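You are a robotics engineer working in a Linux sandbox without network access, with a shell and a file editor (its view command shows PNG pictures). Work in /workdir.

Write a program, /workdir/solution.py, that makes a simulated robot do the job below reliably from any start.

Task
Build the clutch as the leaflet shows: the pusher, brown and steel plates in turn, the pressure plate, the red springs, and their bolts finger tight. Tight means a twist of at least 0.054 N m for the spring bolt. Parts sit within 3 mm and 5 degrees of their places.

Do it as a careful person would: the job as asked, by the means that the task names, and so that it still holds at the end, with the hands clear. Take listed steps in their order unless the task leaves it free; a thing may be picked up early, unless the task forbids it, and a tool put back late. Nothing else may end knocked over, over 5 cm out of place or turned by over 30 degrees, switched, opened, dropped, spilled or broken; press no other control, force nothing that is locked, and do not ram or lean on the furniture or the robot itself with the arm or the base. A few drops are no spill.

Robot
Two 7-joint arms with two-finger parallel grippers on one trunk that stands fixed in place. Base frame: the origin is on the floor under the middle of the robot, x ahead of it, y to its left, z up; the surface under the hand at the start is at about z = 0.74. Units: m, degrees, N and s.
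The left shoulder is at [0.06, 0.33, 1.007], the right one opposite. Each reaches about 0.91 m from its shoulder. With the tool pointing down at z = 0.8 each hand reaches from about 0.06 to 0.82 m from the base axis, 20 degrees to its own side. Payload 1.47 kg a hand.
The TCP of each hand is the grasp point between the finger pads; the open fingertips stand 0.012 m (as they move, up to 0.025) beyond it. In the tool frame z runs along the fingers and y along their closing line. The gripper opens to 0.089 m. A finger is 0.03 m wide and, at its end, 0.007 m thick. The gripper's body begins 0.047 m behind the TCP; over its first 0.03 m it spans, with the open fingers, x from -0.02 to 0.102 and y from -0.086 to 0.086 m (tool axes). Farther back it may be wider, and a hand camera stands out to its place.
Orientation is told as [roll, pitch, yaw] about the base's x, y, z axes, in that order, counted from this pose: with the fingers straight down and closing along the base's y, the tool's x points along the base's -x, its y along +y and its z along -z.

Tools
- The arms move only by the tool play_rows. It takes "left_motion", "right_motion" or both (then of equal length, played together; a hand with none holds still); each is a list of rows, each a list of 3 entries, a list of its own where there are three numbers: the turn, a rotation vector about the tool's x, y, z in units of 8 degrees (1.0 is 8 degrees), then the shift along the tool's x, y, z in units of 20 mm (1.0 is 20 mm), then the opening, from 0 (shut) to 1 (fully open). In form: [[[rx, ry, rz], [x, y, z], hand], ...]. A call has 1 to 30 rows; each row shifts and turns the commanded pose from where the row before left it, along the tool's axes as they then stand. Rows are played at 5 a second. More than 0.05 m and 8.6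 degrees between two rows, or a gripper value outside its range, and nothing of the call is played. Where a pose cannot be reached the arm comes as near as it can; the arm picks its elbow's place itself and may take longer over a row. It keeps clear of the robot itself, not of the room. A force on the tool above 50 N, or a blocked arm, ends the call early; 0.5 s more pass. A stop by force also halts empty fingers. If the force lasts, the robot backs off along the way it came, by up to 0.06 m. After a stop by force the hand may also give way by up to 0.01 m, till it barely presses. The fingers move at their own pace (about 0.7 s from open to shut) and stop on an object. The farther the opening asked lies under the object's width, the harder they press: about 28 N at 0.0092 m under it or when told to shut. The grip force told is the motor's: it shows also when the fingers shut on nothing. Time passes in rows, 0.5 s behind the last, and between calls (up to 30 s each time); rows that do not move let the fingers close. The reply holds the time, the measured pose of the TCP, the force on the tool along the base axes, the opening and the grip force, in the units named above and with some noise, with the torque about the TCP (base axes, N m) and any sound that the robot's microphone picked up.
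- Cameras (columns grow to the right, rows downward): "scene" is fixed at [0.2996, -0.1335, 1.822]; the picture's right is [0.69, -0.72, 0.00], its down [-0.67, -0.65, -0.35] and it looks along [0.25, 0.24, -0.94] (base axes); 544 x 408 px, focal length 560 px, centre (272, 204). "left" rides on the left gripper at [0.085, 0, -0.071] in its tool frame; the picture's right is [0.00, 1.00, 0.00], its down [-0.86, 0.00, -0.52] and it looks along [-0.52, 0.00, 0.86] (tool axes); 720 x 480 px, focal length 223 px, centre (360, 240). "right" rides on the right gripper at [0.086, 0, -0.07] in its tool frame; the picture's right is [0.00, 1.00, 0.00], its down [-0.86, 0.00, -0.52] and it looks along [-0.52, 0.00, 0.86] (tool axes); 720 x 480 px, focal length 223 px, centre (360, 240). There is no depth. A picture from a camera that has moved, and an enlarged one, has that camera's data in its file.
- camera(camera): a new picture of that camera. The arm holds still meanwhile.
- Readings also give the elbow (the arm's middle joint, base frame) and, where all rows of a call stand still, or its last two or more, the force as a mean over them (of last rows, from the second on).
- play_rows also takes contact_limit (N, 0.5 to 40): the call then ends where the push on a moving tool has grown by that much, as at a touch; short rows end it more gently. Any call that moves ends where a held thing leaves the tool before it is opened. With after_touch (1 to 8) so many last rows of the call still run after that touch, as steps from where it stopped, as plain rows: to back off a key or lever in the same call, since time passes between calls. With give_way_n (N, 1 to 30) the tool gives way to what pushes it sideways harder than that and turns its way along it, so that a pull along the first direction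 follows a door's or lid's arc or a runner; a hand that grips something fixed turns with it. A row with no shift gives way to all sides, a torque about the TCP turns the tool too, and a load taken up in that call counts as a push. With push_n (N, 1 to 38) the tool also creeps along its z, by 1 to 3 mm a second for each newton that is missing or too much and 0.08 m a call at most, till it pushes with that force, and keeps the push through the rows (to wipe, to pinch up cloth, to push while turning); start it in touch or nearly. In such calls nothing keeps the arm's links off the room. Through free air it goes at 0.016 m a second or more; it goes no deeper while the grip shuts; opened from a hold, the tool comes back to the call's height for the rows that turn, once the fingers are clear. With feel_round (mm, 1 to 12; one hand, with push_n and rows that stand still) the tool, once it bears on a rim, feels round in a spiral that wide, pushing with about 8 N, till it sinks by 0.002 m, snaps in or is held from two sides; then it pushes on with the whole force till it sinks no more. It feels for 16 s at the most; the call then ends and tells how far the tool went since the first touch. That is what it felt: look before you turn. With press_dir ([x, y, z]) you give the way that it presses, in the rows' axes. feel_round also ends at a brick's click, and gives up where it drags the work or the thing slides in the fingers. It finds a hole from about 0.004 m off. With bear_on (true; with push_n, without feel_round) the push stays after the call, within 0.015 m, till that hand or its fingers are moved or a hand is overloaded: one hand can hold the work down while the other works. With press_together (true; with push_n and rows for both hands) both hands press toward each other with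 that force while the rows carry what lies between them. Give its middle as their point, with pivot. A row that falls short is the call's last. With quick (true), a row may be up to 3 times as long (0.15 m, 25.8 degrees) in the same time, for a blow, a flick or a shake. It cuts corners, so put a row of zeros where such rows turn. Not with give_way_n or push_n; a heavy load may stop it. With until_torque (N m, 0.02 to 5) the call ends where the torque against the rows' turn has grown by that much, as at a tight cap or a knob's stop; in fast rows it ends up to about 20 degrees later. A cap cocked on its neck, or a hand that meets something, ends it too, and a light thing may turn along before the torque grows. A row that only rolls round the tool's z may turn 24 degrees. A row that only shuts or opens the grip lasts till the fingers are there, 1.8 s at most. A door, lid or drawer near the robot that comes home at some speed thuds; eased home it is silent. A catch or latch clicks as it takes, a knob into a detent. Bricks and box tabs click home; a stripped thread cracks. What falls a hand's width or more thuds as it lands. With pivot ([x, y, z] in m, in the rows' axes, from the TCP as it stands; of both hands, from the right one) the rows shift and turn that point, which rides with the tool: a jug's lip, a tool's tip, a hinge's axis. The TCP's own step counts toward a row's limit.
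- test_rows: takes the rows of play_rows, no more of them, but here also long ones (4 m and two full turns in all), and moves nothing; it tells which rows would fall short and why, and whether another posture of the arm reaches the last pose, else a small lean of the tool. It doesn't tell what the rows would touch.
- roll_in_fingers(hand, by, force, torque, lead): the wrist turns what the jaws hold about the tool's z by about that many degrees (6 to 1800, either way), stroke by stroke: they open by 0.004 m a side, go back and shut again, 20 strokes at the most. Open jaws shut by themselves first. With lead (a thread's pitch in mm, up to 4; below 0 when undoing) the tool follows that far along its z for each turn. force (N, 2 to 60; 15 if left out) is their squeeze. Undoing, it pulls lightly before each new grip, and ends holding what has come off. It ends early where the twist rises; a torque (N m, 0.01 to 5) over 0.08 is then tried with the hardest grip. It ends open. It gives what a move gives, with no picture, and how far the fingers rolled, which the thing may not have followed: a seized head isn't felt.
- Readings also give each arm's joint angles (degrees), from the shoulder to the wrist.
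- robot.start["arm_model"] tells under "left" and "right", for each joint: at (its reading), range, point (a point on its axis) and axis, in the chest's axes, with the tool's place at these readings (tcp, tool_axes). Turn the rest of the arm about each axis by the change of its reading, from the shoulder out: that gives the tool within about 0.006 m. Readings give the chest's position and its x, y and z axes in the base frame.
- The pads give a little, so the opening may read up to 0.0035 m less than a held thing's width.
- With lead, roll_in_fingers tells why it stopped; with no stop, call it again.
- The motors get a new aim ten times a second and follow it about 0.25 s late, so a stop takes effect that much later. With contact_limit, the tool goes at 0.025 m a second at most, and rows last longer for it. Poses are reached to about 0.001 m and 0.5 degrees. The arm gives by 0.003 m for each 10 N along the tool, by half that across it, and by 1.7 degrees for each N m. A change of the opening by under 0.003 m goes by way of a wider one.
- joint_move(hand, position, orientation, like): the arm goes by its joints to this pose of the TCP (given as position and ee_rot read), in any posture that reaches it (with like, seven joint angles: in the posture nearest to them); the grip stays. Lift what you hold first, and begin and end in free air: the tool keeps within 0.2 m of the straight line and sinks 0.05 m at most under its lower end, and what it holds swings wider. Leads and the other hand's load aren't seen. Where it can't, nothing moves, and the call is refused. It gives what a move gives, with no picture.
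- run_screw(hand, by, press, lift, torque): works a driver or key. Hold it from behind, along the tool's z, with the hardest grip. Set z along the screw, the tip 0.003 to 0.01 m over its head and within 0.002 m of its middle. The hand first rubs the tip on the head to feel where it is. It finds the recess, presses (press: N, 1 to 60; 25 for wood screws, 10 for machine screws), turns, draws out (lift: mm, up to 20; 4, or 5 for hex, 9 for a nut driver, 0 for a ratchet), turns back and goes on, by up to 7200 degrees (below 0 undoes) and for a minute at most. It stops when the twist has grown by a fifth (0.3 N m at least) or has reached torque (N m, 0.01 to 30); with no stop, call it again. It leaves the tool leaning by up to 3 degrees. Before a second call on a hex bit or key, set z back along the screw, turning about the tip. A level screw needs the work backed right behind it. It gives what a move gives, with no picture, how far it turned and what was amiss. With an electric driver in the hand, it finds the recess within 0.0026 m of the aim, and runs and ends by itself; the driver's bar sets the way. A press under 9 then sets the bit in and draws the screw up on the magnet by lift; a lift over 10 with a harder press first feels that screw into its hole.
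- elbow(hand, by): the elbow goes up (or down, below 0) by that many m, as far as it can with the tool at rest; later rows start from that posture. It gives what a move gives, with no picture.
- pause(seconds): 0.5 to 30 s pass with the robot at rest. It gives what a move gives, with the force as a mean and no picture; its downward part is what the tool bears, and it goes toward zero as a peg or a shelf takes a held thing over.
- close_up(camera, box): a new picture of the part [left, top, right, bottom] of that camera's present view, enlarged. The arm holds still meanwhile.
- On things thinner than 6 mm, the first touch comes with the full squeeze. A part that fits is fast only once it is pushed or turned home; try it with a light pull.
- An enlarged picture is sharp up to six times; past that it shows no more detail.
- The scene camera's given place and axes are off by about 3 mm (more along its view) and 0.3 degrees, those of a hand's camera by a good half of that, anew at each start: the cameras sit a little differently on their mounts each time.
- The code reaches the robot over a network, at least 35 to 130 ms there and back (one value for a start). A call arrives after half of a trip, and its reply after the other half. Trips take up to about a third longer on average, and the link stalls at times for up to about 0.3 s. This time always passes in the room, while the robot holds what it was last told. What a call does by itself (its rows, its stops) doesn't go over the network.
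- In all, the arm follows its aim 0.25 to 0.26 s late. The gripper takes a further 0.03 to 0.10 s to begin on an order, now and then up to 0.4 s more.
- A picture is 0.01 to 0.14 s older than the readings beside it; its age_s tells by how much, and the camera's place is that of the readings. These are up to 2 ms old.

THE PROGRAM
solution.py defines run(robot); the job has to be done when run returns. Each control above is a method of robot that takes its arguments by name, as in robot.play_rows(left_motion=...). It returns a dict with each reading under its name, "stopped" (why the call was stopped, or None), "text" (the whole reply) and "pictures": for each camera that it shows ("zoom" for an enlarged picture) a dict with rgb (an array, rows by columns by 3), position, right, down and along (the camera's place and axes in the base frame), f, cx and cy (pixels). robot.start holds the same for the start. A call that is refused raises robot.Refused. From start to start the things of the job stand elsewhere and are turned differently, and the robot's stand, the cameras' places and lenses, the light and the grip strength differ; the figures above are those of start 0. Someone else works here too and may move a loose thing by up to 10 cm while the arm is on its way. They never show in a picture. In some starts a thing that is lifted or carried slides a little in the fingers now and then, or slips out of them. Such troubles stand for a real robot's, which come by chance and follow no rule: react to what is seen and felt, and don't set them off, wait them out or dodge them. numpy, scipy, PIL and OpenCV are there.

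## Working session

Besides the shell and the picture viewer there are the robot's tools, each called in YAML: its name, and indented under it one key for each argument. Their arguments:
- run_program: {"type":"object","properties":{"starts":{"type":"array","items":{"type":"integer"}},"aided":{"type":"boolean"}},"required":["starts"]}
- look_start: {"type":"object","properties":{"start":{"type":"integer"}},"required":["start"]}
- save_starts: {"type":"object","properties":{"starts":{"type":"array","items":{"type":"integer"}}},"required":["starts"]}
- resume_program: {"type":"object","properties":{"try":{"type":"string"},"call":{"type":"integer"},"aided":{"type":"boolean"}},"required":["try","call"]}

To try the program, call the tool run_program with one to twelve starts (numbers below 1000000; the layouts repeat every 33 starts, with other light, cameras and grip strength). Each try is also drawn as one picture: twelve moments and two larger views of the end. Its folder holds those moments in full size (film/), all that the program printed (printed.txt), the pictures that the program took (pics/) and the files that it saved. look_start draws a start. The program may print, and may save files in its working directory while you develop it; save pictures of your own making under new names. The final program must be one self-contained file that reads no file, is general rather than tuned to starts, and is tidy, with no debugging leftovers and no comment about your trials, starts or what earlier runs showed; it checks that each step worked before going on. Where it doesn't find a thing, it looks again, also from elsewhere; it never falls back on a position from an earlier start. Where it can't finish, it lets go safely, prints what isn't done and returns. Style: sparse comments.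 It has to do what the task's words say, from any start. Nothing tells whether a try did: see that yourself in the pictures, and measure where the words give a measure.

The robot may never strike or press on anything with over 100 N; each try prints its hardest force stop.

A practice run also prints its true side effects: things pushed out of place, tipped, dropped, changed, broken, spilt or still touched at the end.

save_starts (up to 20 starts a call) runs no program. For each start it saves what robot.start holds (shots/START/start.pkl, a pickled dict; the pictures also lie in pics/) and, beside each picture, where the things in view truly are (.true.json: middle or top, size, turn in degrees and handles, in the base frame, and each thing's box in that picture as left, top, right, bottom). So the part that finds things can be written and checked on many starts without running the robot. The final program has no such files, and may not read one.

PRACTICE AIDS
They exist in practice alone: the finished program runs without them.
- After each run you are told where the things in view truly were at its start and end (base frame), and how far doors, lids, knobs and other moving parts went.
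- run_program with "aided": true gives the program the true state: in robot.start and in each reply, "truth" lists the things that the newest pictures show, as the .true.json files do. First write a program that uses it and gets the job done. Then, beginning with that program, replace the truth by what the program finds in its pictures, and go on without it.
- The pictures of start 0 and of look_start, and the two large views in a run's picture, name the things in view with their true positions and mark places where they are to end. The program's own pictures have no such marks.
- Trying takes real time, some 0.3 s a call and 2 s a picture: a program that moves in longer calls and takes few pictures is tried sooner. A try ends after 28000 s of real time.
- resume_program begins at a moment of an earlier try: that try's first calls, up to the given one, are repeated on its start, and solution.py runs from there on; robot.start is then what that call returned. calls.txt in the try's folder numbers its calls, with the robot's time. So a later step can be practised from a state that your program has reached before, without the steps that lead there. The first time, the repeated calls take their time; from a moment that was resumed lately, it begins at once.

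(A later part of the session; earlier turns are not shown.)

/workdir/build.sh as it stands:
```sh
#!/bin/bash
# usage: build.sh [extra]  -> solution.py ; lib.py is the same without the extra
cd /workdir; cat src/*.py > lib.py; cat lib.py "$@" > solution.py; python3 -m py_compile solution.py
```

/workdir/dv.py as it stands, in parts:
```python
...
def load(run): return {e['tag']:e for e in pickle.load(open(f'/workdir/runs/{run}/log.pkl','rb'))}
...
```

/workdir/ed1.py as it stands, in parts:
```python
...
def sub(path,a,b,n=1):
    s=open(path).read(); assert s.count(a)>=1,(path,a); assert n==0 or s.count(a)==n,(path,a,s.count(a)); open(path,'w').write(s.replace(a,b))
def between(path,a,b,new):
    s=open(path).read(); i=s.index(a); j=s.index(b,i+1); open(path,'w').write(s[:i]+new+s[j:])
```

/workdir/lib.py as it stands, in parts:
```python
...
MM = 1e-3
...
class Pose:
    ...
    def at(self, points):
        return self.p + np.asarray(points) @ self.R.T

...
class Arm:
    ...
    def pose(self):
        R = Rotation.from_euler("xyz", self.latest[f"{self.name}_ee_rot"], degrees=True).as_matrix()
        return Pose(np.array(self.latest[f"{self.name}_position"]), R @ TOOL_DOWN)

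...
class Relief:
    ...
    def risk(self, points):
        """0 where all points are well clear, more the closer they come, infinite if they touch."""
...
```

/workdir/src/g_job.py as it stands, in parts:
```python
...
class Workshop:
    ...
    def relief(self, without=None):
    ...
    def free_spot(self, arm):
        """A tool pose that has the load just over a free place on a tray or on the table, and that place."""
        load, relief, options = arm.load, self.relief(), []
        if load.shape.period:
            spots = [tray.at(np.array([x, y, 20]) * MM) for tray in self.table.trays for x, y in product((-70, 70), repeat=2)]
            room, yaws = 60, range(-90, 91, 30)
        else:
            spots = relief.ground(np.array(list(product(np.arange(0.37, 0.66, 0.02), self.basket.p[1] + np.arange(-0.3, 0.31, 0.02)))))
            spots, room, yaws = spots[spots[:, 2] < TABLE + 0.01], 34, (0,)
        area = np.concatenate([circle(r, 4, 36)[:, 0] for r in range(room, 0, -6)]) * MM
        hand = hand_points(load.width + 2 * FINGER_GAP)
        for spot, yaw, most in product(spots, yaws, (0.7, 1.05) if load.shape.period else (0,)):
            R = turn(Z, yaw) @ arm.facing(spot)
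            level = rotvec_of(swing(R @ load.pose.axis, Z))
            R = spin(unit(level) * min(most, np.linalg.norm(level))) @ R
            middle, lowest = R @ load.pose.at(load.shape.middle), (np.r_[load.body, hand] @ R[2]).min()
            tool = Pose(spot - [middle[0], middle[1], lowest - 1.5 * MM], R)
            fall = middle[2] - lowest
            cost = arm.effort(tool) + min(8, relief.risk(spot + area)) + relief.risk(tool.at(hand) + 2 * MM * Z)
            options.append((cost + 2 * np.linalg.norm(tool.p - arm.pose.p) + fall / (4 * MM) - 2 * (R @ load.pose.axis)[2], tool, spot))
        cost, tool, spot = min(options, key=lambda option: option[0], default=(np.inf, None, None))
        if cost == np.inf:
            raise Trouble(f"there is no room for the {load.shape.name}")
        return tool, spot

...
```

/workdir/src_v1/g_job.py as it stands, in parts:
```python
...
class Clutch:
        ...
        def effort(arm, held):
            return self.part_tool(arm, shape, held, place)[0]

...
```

```bash
cd /workdir; cat src/d_arms.py src/e_survey.py
```

```text
# ---------------------------------------------------------------- arms

TRAVEL_HEIGHT = TABLE + 0.18
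FINGER_GAP = 3.5 * MM


@dataclass(eq=False)
class Load:
    """What a hand holds: its pose in the tool's frame, its width there, and by which end."""
    shape: Shape
    pose: Pose
    width: float
    end: int

    @property
    def body(self):
        return self.pose.at(np.r_[self.shape.edges[:, 0], [0 * Z]])


class Arm:
    """One arm with its gripper and camera; `latest` holds the readings that both arms share."""

    def __init__(self, robot, name, latest):
        self.robot, self.name, self.latest = robot, name, latest
        self.side = 1 if name == "left" else -1
        self.shoulder = np.array(latest["chest position"]) + [0.06, 0.33 * self.side, 0]
        self.rest = Pose(self.shoulder + [0.3, 0.07 * self.side, 0.07], pointing_down(170 * self.side))
        self.opening = FULLY_OPEN
        self.lens = robot.start["pictures"][name]
        self.camera = self.pose.inverse() @ eye_of(self.lens)
        self.other = self.load = self.table_hue = None

    @property
    def pose(self):
        R = Rotation.from_euler("xyz", self.latest[f"{self.name}_ee_rot"], degrees=True).as_matrix()
        return Pose(np.array(self.latest[f"{self.name}_position"]), R @ TOOL_DOWN)

    @property
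    def width(self):
        return self.latest[f"{self.name}_grip_width"]

    def call(self, tool, **arguments):
        try:
            reply = getattr(self.robot, tool)(**arguments)
        except self.robot.Refused as refusal:
            raise Trouble(f"{tool} was refused: {refusal}") from refusal
        self.latest.update(reply)
        return reply

    def outward(self, point):
        return bearing(point - self.shoulder)

    def facing(self, point, lean=0):
        """The tool's turn with the camera outward and the fingers leaning that way."""
        return pointing_down(self.outward(point) + 180) @ turn(Y, lean)

    def stretch(self, pose):
        """The distance from shoulder to wrist that a pose asks for."""
        d = pose.local(self.shoulder) + 0.247 * Z
        return np.hypot(np.hypot(d[0], d[1]) - 0.076, d[2])

    def posture(self, pose):
        """The tool's swing out of the vertical, and its yaw counted from the camera facing outward."""
        S = swing(-Z, pose.axis)
        return rotvec_of(S), wrap(bearing((S.T @ pose.R @ TOOL_DOWN)[:, 0]) - self.outward(pose.p) - 180)

    def effort(self, pose):
        """How awkward a pose is for the arm; infinite if it is out of range."""
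        stretch, (lean, yaw) = self.stretch(pose), self.posture(pose)
        backward = max(0, -pose.axis @ heading(self.outward(pose.p)))
        if not 0.24 < stretch < 0.63 or abs(yaw) > 165 or backward > 0.6:
            return np.inf
        return (yaw / 100) ** 2 + 0.8 * lean @ lean + 4 * backward ** 2 + (max(0, stretch - 0.55) / 0.08) ** 2

    def route(self, targets, step, turn_step, ease=False):
        """Poses from here through the targets, never rolling the wrist through its stop."""
        poses, yaw = [self.pose], self.side * self.latest[f"{self.name}_joint angles"][6]
        for end in targets:
            start = poses[-1]
            (s0, y0), (s1, y1) = self.posture(start), self.posture(end)
            y0 = yaw + wrap(y0 - yaw)
            yaw = y0 + wrap(y1 - y0) if abs(wrap(y1 - y0)) < 20 else y1
            y0, y1 = y0 + self.outward(start.p) + 180, yaw + self.outward(end.p) + 180
            turned = np.hypot(np.degrees(np.linalg.norm(s1 - s0)), y1 - y0)
            count = int(max(np.linalg.norm(end.p - start.p) / step, turned / turn_step)) + 1
            shares = np.arange(1, count + 1) / count
            if ease and end is targets[-1]:
                shares = np.r_[shares[:-1], 1 - np.array([0.4, 0.1, 0, 0]) / count]
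            poses += [Pose(start.p + (end.p - start.p) * t, spin(s0 + (s1 - s0) * t) @ pointing_down(y0 + (y1 - y0) * t))
                      for t in shares]
        return [a.inverse() @ b for a, b in zip(poses, poses[1:])]

    def rows(self, steps):
        return {f"{self.name}_motion": [[(np.degrees(rotvec_of(s.R)) / 8).tolist(), (s.p / 0.02).tolist(),
                                         float(self.opening / FULLY_OPEN)] for s in steps]}

    def play(self, steps, **options):
        """Plays steps in the tool's frame; False if a contact limit ended them."""
        for first in range(0, len(steps), 30):
            stopped = self.call("play_rows", **self.rows(steps[first:first + 30]), **options)["stopped"]
            if self.load and self.width < (0.58 * self.load.width if self.load.end else 2.5 * MM):
                lost, self.load = self.load, None
                raise Trouble(f"the {lost.shape.name} left the {self.name} hand")
            if stopped and not options:
                raise Trouble(stopped)
            if stopped:
                return False
        return True

    def is_at(self, pose):
        error = self.pose.inverse() @ pose
        return np.linalg.norm(error.p) < 5 * MM and np.linalg.norm(rotvec_of(error.R)) < np.radians(3)

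    def move(self, *targets):
        self.play(self.route(targets, 0.022 if self.load else 0.035, 7.5, ease=True))

    def jump(self, pose):
        """Goes to a pose by the joints, into the arm's natural posture."""
        angles = Rotation.from_matrix(pose.R @ TOOL_DOWN).as_euler("xyz", degrees=True)
        like = [-self.side * self.outward(pose.p), -30, 0, 125, 0, 85, self.side * self.posture(pose)[1]]
        self.call("joint_move", hand=self.name, position=pose.p.tolist(), orientation=angles.tolist(), like=like)

    def way_up(self, pose):
        """From a pose straight up, then to travel height, clear of the leaflet and well within reach."""
        height = TRAVEL_HEIGHT + (max(0, -(self.load.body @ pose.R[2]).min() - 0.045) if self.load else 0)
        if pose.p[2] >= height:
            return [pose]
        top = pose.shifted(Z * (height - pose.p[2]))
        back = max(0, self.stretch(top) - 0.6, top.p[0] - 0.72)
        return [pose.shifted(Z * min(0.04, top.p[2] - pose.p[2])), top.shifted(-back * heading(self.outward(pose.p)))]

    def way_to(self, target):
        return self.way_up(self.pose) + self.way_up(target)[::-1] + [target.shifted(0)]

    def would_reach(self, target):
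        reply = self.robot.test_rows(**self.rows(self.route(self.way_to(target), 0.15, 30)[:30]))
        return not any("fall short" in key for key in reply)

    def travel(self, target):
        self.move(*self.way_to(target))
        if not self.is_at(target):
            self.move(*self.way_up(self.pose))
            self.jump(self.rest)
            self.move(*self.way_to(target))
        if not self.is_at(target):
            raise Trouble(f"the {self.name} hand cannot get where it should")

    def park(self):
        if not self.is_at(self.rest):
            if self.pose.p[2] < TRAVEL_HEIGHT + 0.08 or self.pose.tilt < 170:
                self.move(*self.way_up(self.pose), self.rest)
            self.jump(self.rest)

    def settle(self, target, within=0.4 * MM, tries=8):
        """Creeps up on a nearby pose against the joints' friction."""
        if not self.is_at(target):
            self.move(target)
        if not self.is_at(target):
            raise Trouble(f"the {self.name} hand cannot get where it should")
        for attempt in range(tries):
            error = self.pose.inverse() @ target
            twist = rotvec_of(error.R)
            twisted = np.degrees(np.linalg.norm(twist)) > 0.6
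            if np.linalg.norm(error.p * [1, 1, 0.6]) < within * (1 + attempt / tries) and not twisted:
                return
            gain = 0.45 if np.linalg.norm(error.p) < 1.5 * MM else 0.85
            self.play([Pose(gain * error.p, spin(0.7 * twist * twisted))])

    def slide(self, end, way, stride=5 * MM, limit=4):
        """Goes along a line in short strokes, steering back onto it after each; returns how far it fell short."""
        for _ in range(int(np.linalg.norm(end.p - self.pose.p) / stride) + 4):
            here = self.pose
            left = (end.p - here.p) @ way
            step = way * min(left, stride) + 0.6 * (end.p - here.p - left * way)
            if left < 0.6 * MM or not self.play([Pose(here.R.T @ step, np.eye(3))], contact_limit=limit):
                break
        return (end.p - self.pose.p) @ way

    def withdraw(self, way, distance):
        if self.slide(self.pose.shifted(way * distance), way, 12 * MM, 15) > 3 * MM:
            raise Trouble(f"the {self.name} hand is caught")

    def grip(self, opening):
        self.opening = opening
        self.play([flat(0, 0, 0)] * 2)

    def take(self, shape, pose, width, end):
        """Shuts the fingers on a part that is at this pose."""
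        self.grip(0)
        if abs(self.width - width + 0.8 * MM) > 2 * MM if end else self.width < 4 * MM:
            self.grip(width + 2 * FINGER_GAP)
            self.withdraw(-self.pose.axis, 0.015)
            raise Trouble(f"the fingers did not shut on the {shape.name}")
        self.load = load_of(shape, self.pose.inverse() @ pose, width if end else self.width, end)

    def release(self, gap):
        width, self.load = self.load.width, None
        self.grip(width + gap)

    def picture(self, box):
        picture = self.call("close_up", camera=self.name, box=[float(v) for v in box])["pictures"]["zoom"]
        return View(picture, self.camera, [(arm.pose, arm.width) for arm in (self, self.other)], self.table_hue)

    def look(self, point, radius):
        """An enlarged picture of what lies within radius of a point."""
        q = (self.pose @ self.camera).local(point)
        size = np.array(self.lens["rgb"].shape[1::-1])
        middle = self.lens["f"] * q[:2] / q[2] + [self.lens["cx"], self.lens["cy"]]
        half = np.clip(self.lens["f"] * radius * (q @ q) / q[2] ** 3, size[1] / 12, size[1] / 2) * size / size[1]
        middle = np.clip(middle, half, size - half)
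        return self.picture(np.r_[middle - half, middle + half])


# ---------------------------------------------------------------- survey of the table
# A stencil gives the distance in mm from a thing's outline, below zero inside it.

def ring_stencil(x, y):
    return np.abs(np.hypot(x, y) - 49.5) - 5


def disc_stencil(radius):
    return lambda x, y: np.hypot(x, y) - radius


def block_stencil(x0, x1, y0, y1, *_):
    return lambda x, y: np.maximum(np.maximum(x0 - x, x - x1), np.maximum(y0 - y, y - y1))


def leaflet_stencil(x, y):
    return np.where(x < 20, block_stencil(0, 99, -210, 210)(x, y), 99)


@dataclass(eq=False)
class Loose:
    """A part on the table: the shapes it may have, about where its middle is, and its pose once known."""
    shapes: list
    place: np.ndarray
    pose: Pose = None


class Survey:
    """Where things are, from their colour and outline in views from high above."""
    STEP = 2 * MM
    XS, YS = np.arange(0.27, 0.97, STEP), np.arange(-0.5, 0.64, STEP)

    def __init__(self, views):
        self.views = views
        self.weights = [np.ones(view.image.shape[:2], np.float32) for view in views]
        self.leaflets = [fit(views, LEAFLET, pose, (4, 3, 2, 1.3), (5, 0.01, 0.01, 0.01, 0.01, 3))
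                         for _, pose in self.by_colour("cold", leaflet_stencil, 220, [0], range(-30, 31, 3), 0.6)]
        for pose in self.leaflets:
            self.blank(pose, [(x, y, z) for x, z in ((-4, 0), (150, 270), (250, 0)) for y in (-225, 225)])
        self.basket = self.find_basket()
        self.trays = self.by_edges(TRAY, range(0, 180, 2), 2)
        self.loose = []
        for shape, colour, stencil in ((COVER, "metal", disc_stencil(54.5)), (BROWN, "brown", ring_stencil),
                                       (STEEL, "metal", ring_stencil)):
            for _, pose in self.by_colour(colour, stencil, 56, [3, 13, 23], least=0.7 if shape is COVER else 0.3):
                self.loose.append(Loose([shape], pose.p))
                self.blank(pose, np.r_[circle(63, -3)[:, 0], circle(63, 3)[:, 0]])
        self.racks = self.by_edges(RACK, range(0, 360, 4), 1)
        heights = np.full((len(self.YS), len(self.XS)), 15.0)
        for poses, block, height in ((self.trays, TRAY_BLOCKS[0], 22), (self.racks, RACK_BLOCKS[0], 27),
                                     ([self.basket], BASE_BLOCKS[0], 23)):
            for pose in poses:
                heights[block_stencil(*block)(*(pose.local(self.grid(0)) / MM).T[:2]).T < 0] = height
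        rims = [pose.at(rim.middle) for rim in RIMS for pose in self.by_edges(rim, [0], 2)]
        self.faint = [Loose([COVER], part.place) for part in self.loose if STEEL in part.shapes]
        self.faint += [Loose([shape], place) for place in rims for shape in (BROWN, STEEL, COVER)]
        for shapes, colour in (([SPRING], "red"), ([BOLT, PUSHER], "metal")):
            for score, pose in self.by_colour(colour, disc_stencil(8), 20, [heights], least=0.12, rim=(9, 16), strict=1.6):
                if abs(pose.p[1] - self.basket.p[1]) < 0.41:
                    (self.loose if score > 0.3 else self.faint).append(Loose(shapes, pose.p))
        self.loose.sort(key=lambda part: np.linalg.norm(part.place - self.basket.p))
        self.views = self.weights = None

    def grid(self, height):
        return np.stack(np.broadcast_arrays(self.XS, self.YS[:, None], TABLE + height * MM), -1)

    def mosaic(self, layers, height, after=np.atleast_3d):
        """The mean of one layer per view as they fall on a level."""
        total = count = 0
        points = self.grid(height)
        for view, layer, weight in zip(self.views, layers, self.weights):
            pixels = view.project(points)
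            share = sample(weight, pixels, cv2.BORDER_CONSTANT)[..., None]
            total, count = total + share * after(sample(layer, pixels)), count + share
        return total / np.maximum(count, 0.5)

    def peaks(self, trials, least, apart):
        """Scores and poses at the peaks of trials (scores, height, yaw), at least `apart` mm from each other."""
        best, heights, yaws = np.zeros((3, len(self.YS), len(self.XS)), np.float32)
        for scores, height, yaw in trials:
            better = scores > best
            for kept, new in ((best, scores), (heights, height), (yaws, yaw)):
                np.copyto(kept, new, where=better)
        found = []
        while best.max() > least:
            i, j = np.unravel_index(best.argmax(), best.shape)
            found.append((best[i, j], flat(self.XS[j], self.YS[i], TABLE + heights[i, j] * MM, yaws[i, j])))
            cv2.circle(best, (int(j), int(i)), int(apart * MM / self.STEP), 0, -1)
        return found

    def by_colour(self, colour, stencil, size, heights, yaws=(0,), least=0.4, rim=(1, 10), strict=1.0):
        """Scores and poses at which a stencil of that radius holds the colour and its rim does not, best first."""
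        masks = [tint(view.image, view.table_hue, colour) for view in self.views]
        ticks = np.arange(-((size + rim[1]) // 2), (size + rim[1]) // 2 + 1) * 2.0
        grid = np.stack(np.broadcast_arrays(ticks, ticks[:, None], 0), -1)

        def trials():
            for height in heights:
                mosaic = self.mosaic(masks, height)
                for yaw in yaws:
                    distance = stencil(*np.moveaxis(grid @ turn(Z, yaw), -1, 0)[:2])
                    inside, outside = distance < 0, (distance > rim[0]) & (distance < rim[1])
                    kernel = np.float32(inside / inside.sum() - strict * outside / outside.sum())
                    yield cv2.filter2D(mosaic, -1, kernel, borderType=cv2.BORDER_CONSTANT), height, yaw
        return self.peaks(trials(), least, size)

    def by_edges(self, shape, yaws, count):
        """Poses of things on the table whose flat tops meet the edges in the views."""
        points, tangents = shape.edges[:, 0], shape.edges[:, 1]
        levels = [(cv2.pyrDown(self.mosaic([view.image for view in self.views], z / MM, edge_field)), points[:, 2] == z)
                  for z in np.unique(points[:, 2])]

        def trials():
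            for yaw in yaws:
                R = turn(Z, yaw).T[:, :2]
                scores = sum(correlate(field, points[on] @ R, tangents[on] @ R, 2 * self.STEP) for field, on in levels)
                yield cv2.pyrUp(scores / len(points))[:len(self.YS), :len(self.XS)], 0, yaw
        return [self.refined(shape, pose) for _, pose in self.peaks(trials(), 0.1, shape.radius / MM)[:count]]

    def refined(self, shape, pose):
        views = [view for view in self.views if view.covers(pose.p, -50)]
        return fit(views, shape, pose, (4, 3, 2, 1.3), (5, 5, 0.01, 0.01, 0.01, 3))

    def find_basket(self):
        found = []
        for _, rough in self.by_colour("cold", block_stencil(*BASE_BLOCKS[0]), 112, [12], range(0, 180, 5), 0.3)[:3]:
            views = [view for view in self.views if view.covers(rough.p, -50)]
            turns = [turn(Z, rough.yaw + off) for off in range(-8, 9, 2)]
            pose = search(views, BASKET, turns, np.r_[rough.p[:2], TABLE] + BASKET.middle, (24, 24, 0), 1.4 * MM)
            pose = self.refined(BASKET, pose)
            found.append((support(views, WALL, pose, 1.2 * MM), BASKET, pose))
        agreement, _, pose = best_of(found)
        if agreement < 0.3:
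            raise Trouble("the basket is not in sight")
        self.blank(pose, np.r_[circle(72, 10), circle(72, 38), circle(64, 73), circle(38, 108)][:, 0])
        return pose

    def blank(self, pose, points):
        """Leaves what lies within the hull of a thing's points (mm) out of later searches."""
        for view, weight in zip(self.views, self.weights):
            corners = view.project(pose.at(np.array(points) * MM)).clip(-1e4, 1e4)
            cv2.fillConvexPoly(weight, cv2.convexHull(corners.astype(np.int32)), 0)
```

```bash
cd /workdir; cat src/f_grasps.py; cat xt.py x9.py f4.py tr.sh
```

```text
# ---------------------------------------------------------------- free space and grasps

class Relief:
    """Heights over the table around a place, grown sideways by several margins."""
    MARGINS = {0: 7.0, 1: 4.0, 2: 2.2, 3: 1.2, 5: 0.5, 8: 0.15, 12: 0.0}
    HALF = 500

    def __init__(self, focus, things):
        self.corner = focus[:2] - self.HALF * MM
        outlines = []
        for pose, blocks, pegs in things:
            outlines += [pose.at(np.array([(x, y, top) for x in (x0, x1) for y in (y0, y1)]) * MM)
                         for x0, x1, y0, y1, top in blocks]
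            outlines += [pose.at(circle(r, top, 24, (x, y))[:, 0] * MM) for x, y, r, top in pegs]
        heights = np.zeros((2 * self.HALF,) * 2, np.uint16)
        for outline in sorted(outlines, key=lambda points: points[:, 2].max()):
            top = max(0, round((outline[:, 2].max() - TABLE) / MM))
            cv2.fillConvexPoly(heights, cv2.convexHull(self.cells(outline)), top)
        self.maps = {margin: cv2.dilate(heights, disc(margin)) for margin in self.MARGINS}

    def cells(self, points):
        return np.round((points[:, :2] - self.corner) / MM).astype(np.int32).clip(0, 2 * self.HALF - 1)

    def ground(self, points):
        """The points, set down on what lies under them."""
        x, y = self.cells(points).T
        return np.c_[points[:, :2], TABLE + self.maps[0][y, x] * MM]

    def risk(self, points):
        """0 where all points are well clear, more the closer they come, infinite if they touch."""
        x, y = self.cells(points).T
        above, risk = (points[:, 2] - TABLE) / MM, np.inf
        for margin, heights in self.maps.items():
            if (above < heights[y, x] + 1 + 0.15 * margin).any():
                break
            risk = self.MARGINS[margin]
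        return risk


@dataclass(eq=False)
class Grasp:
    """A tool pose and the width between the pads; end is 0 for a hold that only serves to move a part elsewhere."""
    tool: Pose
    width: float
    cost: float = 0.0
    end: int = 1


def end_face(shape, pose, end):
    """The frame at one end of a part, its z pointing away from the part."""
    pose = pose if end > 0 else pose.flipped(shape.middle)
    return pose.shifted(shape.length * pose.axis)


def end_grasp(depth, pitch=0.0, offset=15):
    """The tool in an end's frame, the pads' deepest corner `depth` mm down and `offset` mm beside the axis."""
    side, R = np.copysign(1, pitch), TOOL_DOWN @ turn(Y, pitch)
    return Pose(np.array([side * offset, 0, -depth]) * MM - R @ [-15 * MM * side, 0, TIP], R)


def end_grasps(shape, pose, pitches):
    """Ways to hold a part across its axis at one end."""
    for (end, width, start, depth), pitch, offset in product(shape.grips, pitches, (15, 10, 6, 2.5, 0, -2.5, -5)):
        tool = end_grasp(depth, pitch, offset)
        x, _, z = tool.local(np.arange(-depth + 0.25, -start, 0.5)[:, None] * Z * MM).T / MM
        inside = np.minimum(15 - np.abs(x), TIP / MM - z)
        contact = 0.5 * (inside > 1.5).sum()
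        cost = 0.4 * max(0, 6 - contact) + 0.3 * max(0, 6 - inside.max()) + abs(pitch) / 90 + abs(x.mean()) / 40
        face = end_face(shape, pose, end)
        for roll in range(0, 360, 15) if contact >= 3 else ():
            yield Grasp(face.rolled(roll) @ tool, width * MM, cost, end)


def rough_grasps(shape, pose):
    """Ways to take a small part from above where it is widest, best along or across its axis."""
    for off, lean in product(range(0, 360, 15), (0, 12, -12, 20, -20, 30, -30, 45, -45)):
        R = pointing_down(bearing(pose.axis) + off) @ turn(Y, lean)
        body = pose.at(shape.edges[:, 0]) @ R
        a, b = (body[across > across.max() - 0.4 * MM].mean(0) for across in (body[:, 1], -body[:, 1]))
        askew = abs(np.sin(np.radians(2 * off)) * np.sin(np.radians(pose.tilt)))
        for offset, depth in product((0, 5, -5, 8.5, -8.5, 11.5, -11.5), (5, 3, 1.5, 0)) if askew < 0.6 else ():
            tool = Pose(R @ [(a[0] + b[0]) / 2 + offset * MM, (a[1] + b[1]) / 2, max(a[2], b[2]) + depth * MM - TIP], R)
            cost = 3 * askew + np.linalg.norm((a - b)[::2]) / (4 * MM) + (offset / 10) ** 2 + (5 - depth) ** 2 / 6
            yield Grasp(tool, round(a[1] - b[1], 3), cost, 0)


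def ring_grasps(shape, pose):
    """Ways to hold a ring across a tab or tooth, the deeper the better."""
    radius, width = (51.05, 18.3) if shape is BROWN else (47.8, 13.4)
    pitches = (0, 20, -20, 40, -40) if pose.tilt > 15 else (0,)
    for angle, side, depth, pitch in product(np.arange(0, 360, 1.5 * len(pitches)), (90, -90), (9.5, 6, 2.2, -1.2), pitches):
        off, R = abs(wrap(angle, shape.period)), pointing_down(angle + side) @ turn(Y, pitch)
        if off <= 16.5 and (depth > 3 or not pitch):
            tool = Pose((heading(angle) * radius - depth * Z) * MM - R @ (TIP * Z), R)
            yield Grasp(pose @ tool, width * MM, (off / 13) ** 4 + (9.5 - depth) / 3, int(not pitch))


def rim_grasps(pose):
    """Ways to pinch the rim of the pressure plate when its knob is underneath."""
    for out, side, slant, radius in product(heading(np.arange(0, 360, 10)), (1, -1), (0, 15, 31, 36, 45), (36, 38, 40)):
        R = turn(np.cross(Z, out), slant) @ axes_from(side * Z, -out)
        across = side * R[:, 1]
        width = across @ ((47.5 - radius) * out + 10 * Z)
        tool = Pose((radius * out + across * width / 2) * MM - TIP * R[:, 2], R)
        yield Grasp(pose @ tool, round(width) * MM, slant / 10 + radius - 36, 0)


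def grasps(shape, pose):
    if shape is COVER:
        pitches = np.arange(-60.0, 61, 15) if pose.tilt > 15 else (0.0,)
        found = rim_grasps(pose) if pose.tilt > 90 else end_grasps(shape, pose, pitches)
    elif shape.period:
        found = ring_grasps(shape, pose)
    else:
        pitches = np.outer([0.0, 10, 20, 30, 40, 55, 70, 80, 90], [1, -1]).ravel()
        found = [*end_grasps(shape, pose, pitches), *rough_grasps(shape, pose)]
    return [grasp for grasp in found if grasp.tool.tilt > 119]


def load_of(shape, held, width, end):
    """A part as it comes to lie between the pads; a spring's held end counts as its top."""
    if end and not shape.period:
        if shape is SPRING and end < 0:
            held, end = held.flipped(shape.middle), 1
        R = axes_from(Y, held.axis * [1, 0, 1])
        held = Pose(held.at(shape.middle) * [1, 0, 1] - R @ shape.middle, R)
    return Load(shape, held, width, end)


def can_place(load):
    """Whether a part can go to its seat as it is held."""
    shape, held = load.shape, load.pose
    pitch = np.degrees(np.arctan2(held.axis[0], -held.axis[2]))
    if load.end < 1 or shape is BOLT and load.width > 15 * MM:
        return False
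    if shape is COVER:
        return held.tilt > 174 and np.linalg.norm(held.p[:2]) < 5 * MM and abs(wrap(held.yaw - 45, 90)) < 7
    if shape.period:
        return held.tilt > 174
    if shape is PUSHER:
        return abs(pitch) < 4 and abs(held.p[0]) < 1.1 * MM and held.p[2] > TIP + 13.3 * MM
    return -16 < pitch < 42


# ---- dev tracing
import pickle,time,os,sys,traceback,resource
_T={'tag':'','n':0,'last':None}
_log=open('trace.txt','w',buffering=1)
def ps(P): return f"{(P.p*1e3).round(1)} y{P.yaw:.1f} t{P.tilt:.1f}"
def _f(x):
    if isinstance(x,Pose): return ps(x)
    if isinstance(x,Shape): return x.name
    if isinstance(x,Arm): return x.name
    if isinstance(x,Loose): return f"{[s.name for s in x.shapes]}@{(x.place*1e3).round(0)}"
    if isinstance(x,Load): return f'L({x.shape.name} e{x.end})'
    if isinstance(x,Grasp): return f"G(end{x.end} {ps(x.tool)} c{x.cost:.1f})"
    if isinstance(x,(tuple,list)): return '('+', '.join(_f(y) for y in x)+')' if len(x)<8 else '[..]'
    if isinstance(x,View): return f"v{getattr(x,'n','')}"
    if isinstance(x,(float,np.floating)): return f"{x:.4g}"
    if isinstance(x,np.ndarray): return str(x.round(3)) if x.size<4 else 'M'
    if callable(x) or isinstance(x,(Workshop,Clutch)): return ''
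    return str(x)
def tr(*a):
    print(f"{_T['last']['t'] if _T['last'] else 0:7.1f} c{_T['n']} cpu{time.process_time():.0f}",*a,file=_log)
def _wrap(cls,name,extra=None,tag=False):
    f=getattr(cls,name) if cls else globals()[name]
    def g(*a,**k):
        if tag: _T['tag']=name; tr('>',name,*[_f(x) for x in a])
        try: r=f(*a,**k)
        except Trouble as e: tr('!',name,e); raise
        tr(' ',name,*[_f(x) for x in a],'->',_f(r),extra(*a) if extra else ''); return r
    if cls: setattr(cls,name,g)
    else: globals()[name]=g
_call=Arm.call
def _c(self,tool,**k):
    _T['last']=self.latest; _T['n']+=1; r=_call(self,tool,**k)
    if r.get('stopped') and tool!='close_up': tr('   stop',self.name,r['stopped'][:110],r.get(self.name+'_wrist_force'))
    odd=[x for x in r if not x.startswith(('left_','right_','chest','text','truth','pictures','stopped')) and x!='t' and 'allow a turn' not in x]
    if odd and tool!='close_up': tr('   note',self.name,tool,{x[:70]:str(r[x])[:60] for x in odd})
    return r
Arm.call=_c
_pf=open('log.pkl','wb'); _pic=Arm.picture; _T['v']=0
def _p(self,box):
    v=_pic(self,box); p=dict(self.latest['pictures']['zoom']); p['rgb']=cv2.imencode('.jpg',p['rgb'],[cv2.IMWRITE_JPEG_QUALITY,93,cv2.IMWRITE_JPEG_SAMPLING_FACTOR,cv2.IMWRITE_JPEG_SAMPLING_FACTOR_444])[1]; v.n=_T['v']; _T['v']+=1
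    pickle.dump(dict(tag=_T['tag'],hand=self.name,pic=p,hands=[(T.p,T.R,o) for T,o in v.hands],camera=(self.camera.p,self.camera.R),hue=self.table_hue,t=self.latest['t'],truth=self.latest.get('truth')),_pf); _pf.flush(); return v
Arm.picture=_p
_sup=support
def support(views,shape,pose,*a,**k):
    s=_sup(views,shape,pose,*a,**k)
    if sys._getframe(1).f_code.co_name not in ('refine','follow_plate','follow_part','<genexpr>'): tr('     sup',sys._getframe(1).f_code.co_name,_f(views),shape.name,ps(pose),f"{s:.2f}")
    return s
_wrap(View,'share')
for n in ('recognise_part','recognise_plate','recognise_fallen'): _wrap(None,n)
for n in ('examine','pick_up','hand_over','put_down','look_on_basket','drag','shake_down'): _wrap(Workshop,n,tag=True)
_wrap(Workshop,'survey',lambda s:ps(s.basket)+' T'+_f(s.table.trays)+' R'+_f(s.table.racks)+' '+' '.join(f"{l.shapes[0].name[:3]}{(l.place*1e3).round().astype(int).tolist()}" for l in s.table.loose),True)
_wrap(Workshop,'calibrate',lambda s,a:str((a.camera.p*1e3).round(1)),True)
for n in ('plan_grasp','plan_meeting'): _wrap(Workshop,n)
_wrap(Workshop,'measure_load',lambda s,a,v:ps(a.load.pose)+f' sup {_sup(v,a.load.shape,a.pose@a.load.pose):.2f}')
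_wrap(Workshop,'view_basket',lambda s,a:ps(s.basket),True)
for n in ('insert_plate','insert_part','tighten','plate_is_seated','pusher_is_seated','spring_shows'): _wrap(Clutch,n,tag=True)
for n in ('bolt_height','bring_watcher','lower_part'): _wrap(Clutch,n)
_wrap(Clutch,'check_plate',tag=True)
_sl=Arm.slide
def _s(self,end,way,*a,**k):
    r=_sl(self,end,way,*a,**k)
    if r>1.2*MM: tr('   short',self.name,f'{r*1e3:.1f}',ps(self.pose))
    return r
Arm.slide=_s
_wrap(Arm,'take',lambda a,*_:f"w{a.width*1e3:.1f}")
_wrap(Arm,'release',lambda a,*_:f"tool {ps(a.pose)} w{a.width*1e3:.1f}")
_wrap(Arm,'jump',lambda a,*_:str(a.latest[a.name+'_joint angles']))
_wr=Arm.would_reach
def _w(self,t):
    _T['n']+=1; r=_wr(self,t)
    if not r: tr('   would not reach',self.name,ps(t))
    return r
Arm.would_reach=_w
_at=Clutch.attempt
def _a(self,name,step,left):
    tr('=====',name,left,f'rss{resource.getrusage(0).ru_maxrss//1024}'); return _at(self,name,step,left)
Clutch.attempt=_a


# ---- dev: far bolt first, then deliberate drops
def _drop(arm,shop,dx,dy):
    t=Pose(shop.basket.at(np.array([dx,dy,0])*MM),arm.pose.R); c=arm.pose.R@arm.load.pose.p
    arm.travel(Pose(np.r_[(t.p-c)[:2],TRAVEL_HEIGHT],t.R)); name=arm.load.shape.name; arm.release(20*MM); arm.call('pause',seconds=1); raise Trouble(f'dev drop {name} {dx} {dy}')
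def run(robot):
    C=Clutch(robot); shop=C.shop
    C.attempt('survey',C.prepare,0)
    seed=int(abs(shop.basket.p[0])*1e5); rng=np.random.default_rng(seed)
    def far(left):
        shop.table.loose.sort(key=lambda p:-p.place[0])
        far=[p for p in shop.table.loose if BOLT in p.shapes][0]
        if far.place[0]<.75 : return
        shop.table.loose=[p for p in shop.table.loose if p is far or BOLT not in p.shapes or p.place[0]<.74]
        keep=[p for p in shop.table.loose if p is not far and BOLT in p.shapes]
        for p in keep: p.shapes=[PUSHER]
        arm=shop.fetch(BOLT,partial(C.placing,C.seat(POST_TOP+55,0)),0)
        tr('GOT BOLT'); shop.put_down(arm); shop.survey()
    C.attempt('far bolt',far,0)
    f=shop.fetch; todo={BROWN:1,STEEL:1,COVER:2}
    def fetch(shape,*a):
        arm=f(shape,*a)
        if todo.get(shape):
            todo[shape]-=1; r=rng.uniform(45,85) if shape is COVER and todo[shape] else rng.uniform(10,70); _drop(arm,shop,*(r*heading(rng.uniform(0,360)))[:2])
        return arm
    shop.fetch=fetch
    for shape,left in ((BROWN,4),(STEEL,3)):
        C.attempt(shape.name,partial(C.plate,shape),left)
    shop.stack=60
    C.attempt('cover',lambda left: shop.put_down(shop.fetch(COVER,partial(C.placing,C.seat(POST_TOP)),left)),1)
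    shop.clear_hands()
from f1 import *
from p1 import shop_for
def show(C,W,shape,P):
    part=Loose([shape],P.at(shape.middle),P); t0=time.time(); pl=W.plan_grasp(part,partial(C.placing,C.seat(POST_TOP)))
    if not pl: print('   NONE',shape.name,ps(P)); return
    arm,g=pl; arm.load=load_of(shape,g.tool.inverse()@P,g.width,g.end); t,s=W.free_spot(arm)
    print('  ',shape.name[:5],'t',round(P.tilt),arm.name,ps(g.tool),'end',g.end,'c',round(g.cost,1),'w',round(g.width*1e3),'risk',W.relief(part).risk(g.tool.at(hand_points(g.width+.007,g.width))),'| put t',round(t.tilt),round((t@arm.load.pose).tilt),round(time.time()-t0)); arm.load=None
for k,shape in ((0,BROWN),(2,COVER)):
  for s,B,V,T in cases(k):
    C,W=shop_for(f'032_start{s}'); W.basket=B; print(s)
    c=np.array(T[0]['centre']); out=unit((c-B.p)*[1,1,0]); t=np.radians(T[0]['tilt'])
    a,_,P=recognise_plate(V,shape,c,out*np.sin(t)+Z*np.cos(t)); show(C,W,shape,P)
    if k==2:
        W.table.loose=[l for l in W.table.loose if not l.shapes[0].period]
        show(C,W,COVER,P.flipped(COVER.middle))
        show(C,W,COVER,Pose(B.p+[-.14,.05,.0227],turn(X,180)))
        show(C,W,COVER,Pose(W.table.trays[0].at([.03,.07,.030]),turn(X,180)))
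#!/bin/bash
# tr.sh run pattern
grep -v "allow a turn[^,]*, [^,]*$" runs/$1/trace.txt | grep -E "$2" | sed 's/cpu[0-9]* *//; s/  */ /g' | cut -c1-${3:-170}
```

```bash
cd /workdir; ls runs | tail -30; grep -ho "rss[0-9]*" runs/03[01]*/trace.txt | sort | uniq | tail -5; cat ed1.py; cat p1.py; du -sh runs; ls runs/030_start200
```

```text
027_start133
028_start114
028_start121
028_start133
029_start199
029_start200
029_start202
029_start204
029_start212
029_start219
030_start232
030_start235
030_start238
030_start245
030_start252
030_start258
030_start261
030_start262
031_start271
031_start276
031_start280
031_start291
031_start295
032_start300
032_start305
032_start310
032_start315
032_start320
032_start325
032_start330
rss171
rss172
rss174
rss175
rss88
import re
def sub(path,a,b,n=1):
    s=open(path).read(); assert s.count(a)>=1,(path,a); assert n==0 or s.count(a)==n,(path,a,s.count(a)); open(path,'w').write(s.replace(a,b))
def between(path,a,b,new):
    s=open(path).read(); i=s.index(a); j=s.index(b,i+1); open(path,'w').write(s[:i]+new+s[j:])
from dev import *
import sys,os
class Fake:
    Refused=KeyError
    def __init__(s,n): s.start=pickle.load(open(f'shots/{n}/start.pkl','rb'))
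def shop_for(run):
    n=int(run.split('start')[1])%33; C=Clutch(Fake(n)); W=C.shop; f=f'v/S_{run}.pkl'
    if not os.path.exists(f): pickle.dump(Survey(survey_views(run)),open(f,'wb'))
    S=pickle.load(open(f,'rb')); by={s.name:s for s in (BROWN,STEEL,COVER,BOLT,PUSHER,SPRING)}
    for l in S.loose: l.shapes=[by[s.name] for s in l.shapes]
    S.loose=[l for l in S.loose if abs(l.place[1]-S.basket.p[1])<.41]
    W.table=S; W.basket=S.basket
    for a in W.arms: a.would_reach=lambda t:True; a.park=lambda:None
    return C,W
318M	runsls: cannot access 'runs/030_start200': No such file or directory
```

```bash
cd /workdir; cat > e.py <<'EOF'
from ed1 import *
sub('src/g_job.py','''            fall = middle[2] - lowest
            cost = arm.effort(tool) + min(8, relief.risk(spot + area)) + relief.risk(tool.at(hand) + 2 * MM * Z)
            options.append((cost + 2 * np.linalg.norm(tool.p - arm.pose.p) + fall / (4 * MM) - 2 * (R @ load.pose.axis)[2], tool, spot))
''','''            cost = arm.effort(tool) + min(8, relief.risk(spot + area)) + relief.risk(tool.at(hand) + 2 * MM * Z)
            cost += (middle[2] - lowest) / (4 * MM) + 20 * (between(R @ load.pose.axis, Z) > 80)
            options.append((cost + 2 * np.linalg.norm(tool.p - arm.pose.p), tool, spot))
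''')
EOF
python3 e.py && ./build.sh xt.py && timeout 500 python3 f4.py 2>&1 | tail -45
```

```text
300
   brown t 36 right [381.3  96.6 784.1] yaw 93.0 tilt 144.4 end 1 c 0.1 w 18 risk 0.0 | put t 180 0 0
305
   brown t 35 right [433.9  36.  795.7] yaw 64.3 tilt 144.7 end 1 c 2.5 w 18 risk 1.2 | put t 180 0 0
310
   brown t 48 right [532.3 -87.5 786.5] yaw 58.1 tilt 131.8 end 1 c 0.0 w 18 risk 0.5 | put t 180 0 0
315
   brown t 38 left [433.8  17.6 779.5] yaw -75.0 tilt 141.9 end 1 c 0.1 w 18 risk 1.2 | put t 180 0 0
320
   brown t 25 left [542.   70.4 858.6] yaw -46.4 tilt 154.8 end 1 c 3.7 w 18 risk 2.2 | put t 180 0 0
325
   brown t 41 right [411.2  91.  778.5] yaw 43.9 tilt 139.4 end 1 c 2.5 w 18 risk 0.5 | put t 180 0 0
330
   brown t 44 right [347.1 139.  776.8] yaw 56.2 tilt 136.3 end 1 c 0.1 w 18 risk 0.0 | put t 180 0 0
300
   press t 37 left [509.5 123.3 810.2] yaw -39.8 tilt 142.8 end 1 c 0.0 w 22 risk 0.0 | put t 180 0 0
   press t 143 right [447.4 120.9 812.2] yaw 93.6 tilt 123.1 end 0 c 3.1 w 14 risk 0.0 | put t 120 61 0
   press t 180 left [360.9 117.1 775.1] yaw -30.0 tilt 135.0 end 0 c 4.5 w 15 risk 0.0 | put t 120 75 0
   press t 180 left [593.1 267.  782.4] yaw -10.0 tilt 135.0 end 0 c 4.5 w 15 risk 0.15 | put t 120 75 0
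305
   press t 51 left [505.1 115.3 804.7] yaw -7.9 tilt 129.2 end 1 c 0.0 w 22 risk 0.15 | put t 180 0 0
   press t 129 right [520.   71.4 845.9] yaw 15.3 tilt 170.8 end 0 c 3.1 w 14 risk 0.0 | put t 120 61 0
   press t 180 left [341.4  21.2 771.6] yaw -50.0 tilt 126.0 end 0 c 3.6 w 15 risk 0.5 | put t 120 66 0
   press t 180 left [578.6 429.2 782.4] yaw 10.0 tilt 135.0 end 0 c 4.5 w 15 risk 0.15 | put t 120 75 0
310
   press t 44 left [394.8  31.  804. ] yaw -72.1 tilt 136.1 end 1 c 0.0 w 22 risk 0.0 | put t 180 0 0
   press t 136 left [435.6  78.6 817. ] yaw -48.8 tilt 124.7 end 0 c 1.5 w 13 risk 0.15 | put t 120 45 0
   press t 180 right [315.7  91.4 775.2] yaw 60.0 tilt 135.0 end 0 c 4.5 w 15 risk 0.0 | put t 120 75 0
   press t 180 left [528.7 444.6 782.4] yaw 20.0 tilt 135.0 end 0 c 4.5 w 15 risk 0.15 | put t 120 75 0
320
   press t 47 right [434.2  13.1 805.4] yaw 36.9 tilt 133.0 end 1 c 0.0 w 22 risk 0.0 | put t 180 0 1
   press t 133 left [446.3  74.9 820.9] yaw -20.2 tilt 119.5 end 0 c 0.0 w 10 risk 1.2 | put t 120 30 0
   press t 180 right [341.4 146.8 771.6] yaw 60.0 tilt 126.0 end 0 c 3.6 w 15 risk 0.5 | put t 120 66 0
   press t 180 left [491.  242.3 782.4] yaw -10.0 tilt 135.0 end 0 c 4.5 w 15 risk 0.15 | put t 120 75 0
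325
   press t 1 left [501.9  72.8 874.4] yaw -36.9 tilt 178.8 end 1 c 0.0 w 22 risk 0.0 | put t 180 0 0
   press t 179 left [461.1  27.  864.6] yaw -41.9 tilt 120.9 end 0 c 3.1 w 14 risk 0.0 | put t 120 61 1
   press t 180 right [321.2 135.1 771.6] yaw 60.0 tilt 126.0 end 0 c 3.6 w 15 risk 0.5 | put t 120 66 1
   press t 180 left [449.7 336.  782.4] yaw 0.0 tilt 135.0 end 0 c 4.5 w 15 risk 0.15 | put t 120 75 0
330
   press t 48 left [413.8 213.1 812.6] yaw -53.5 tilt 168.0 end 0 c 1.3 w 22 risk 0.0 | put t 135 0 0
   press t 132 right [373.5 163.2 814.7] yaw -28.7 tilt 119.3 end 0 c 1.5 w 13 risk 0.15 | put t 120 45 0
   press t 180 left [345.9 225.9 771.6] yaw -20.0 tilt 126.0 end 0 c 3.6 w 15 risk 0.5 | put t 120 66 0
   press t 180 left [521.7 432.1 782.4] yaw 10.0 tilt 135.0 end 0 c 4.5 w 15 risk 0.15 | put t 120 75 0
```

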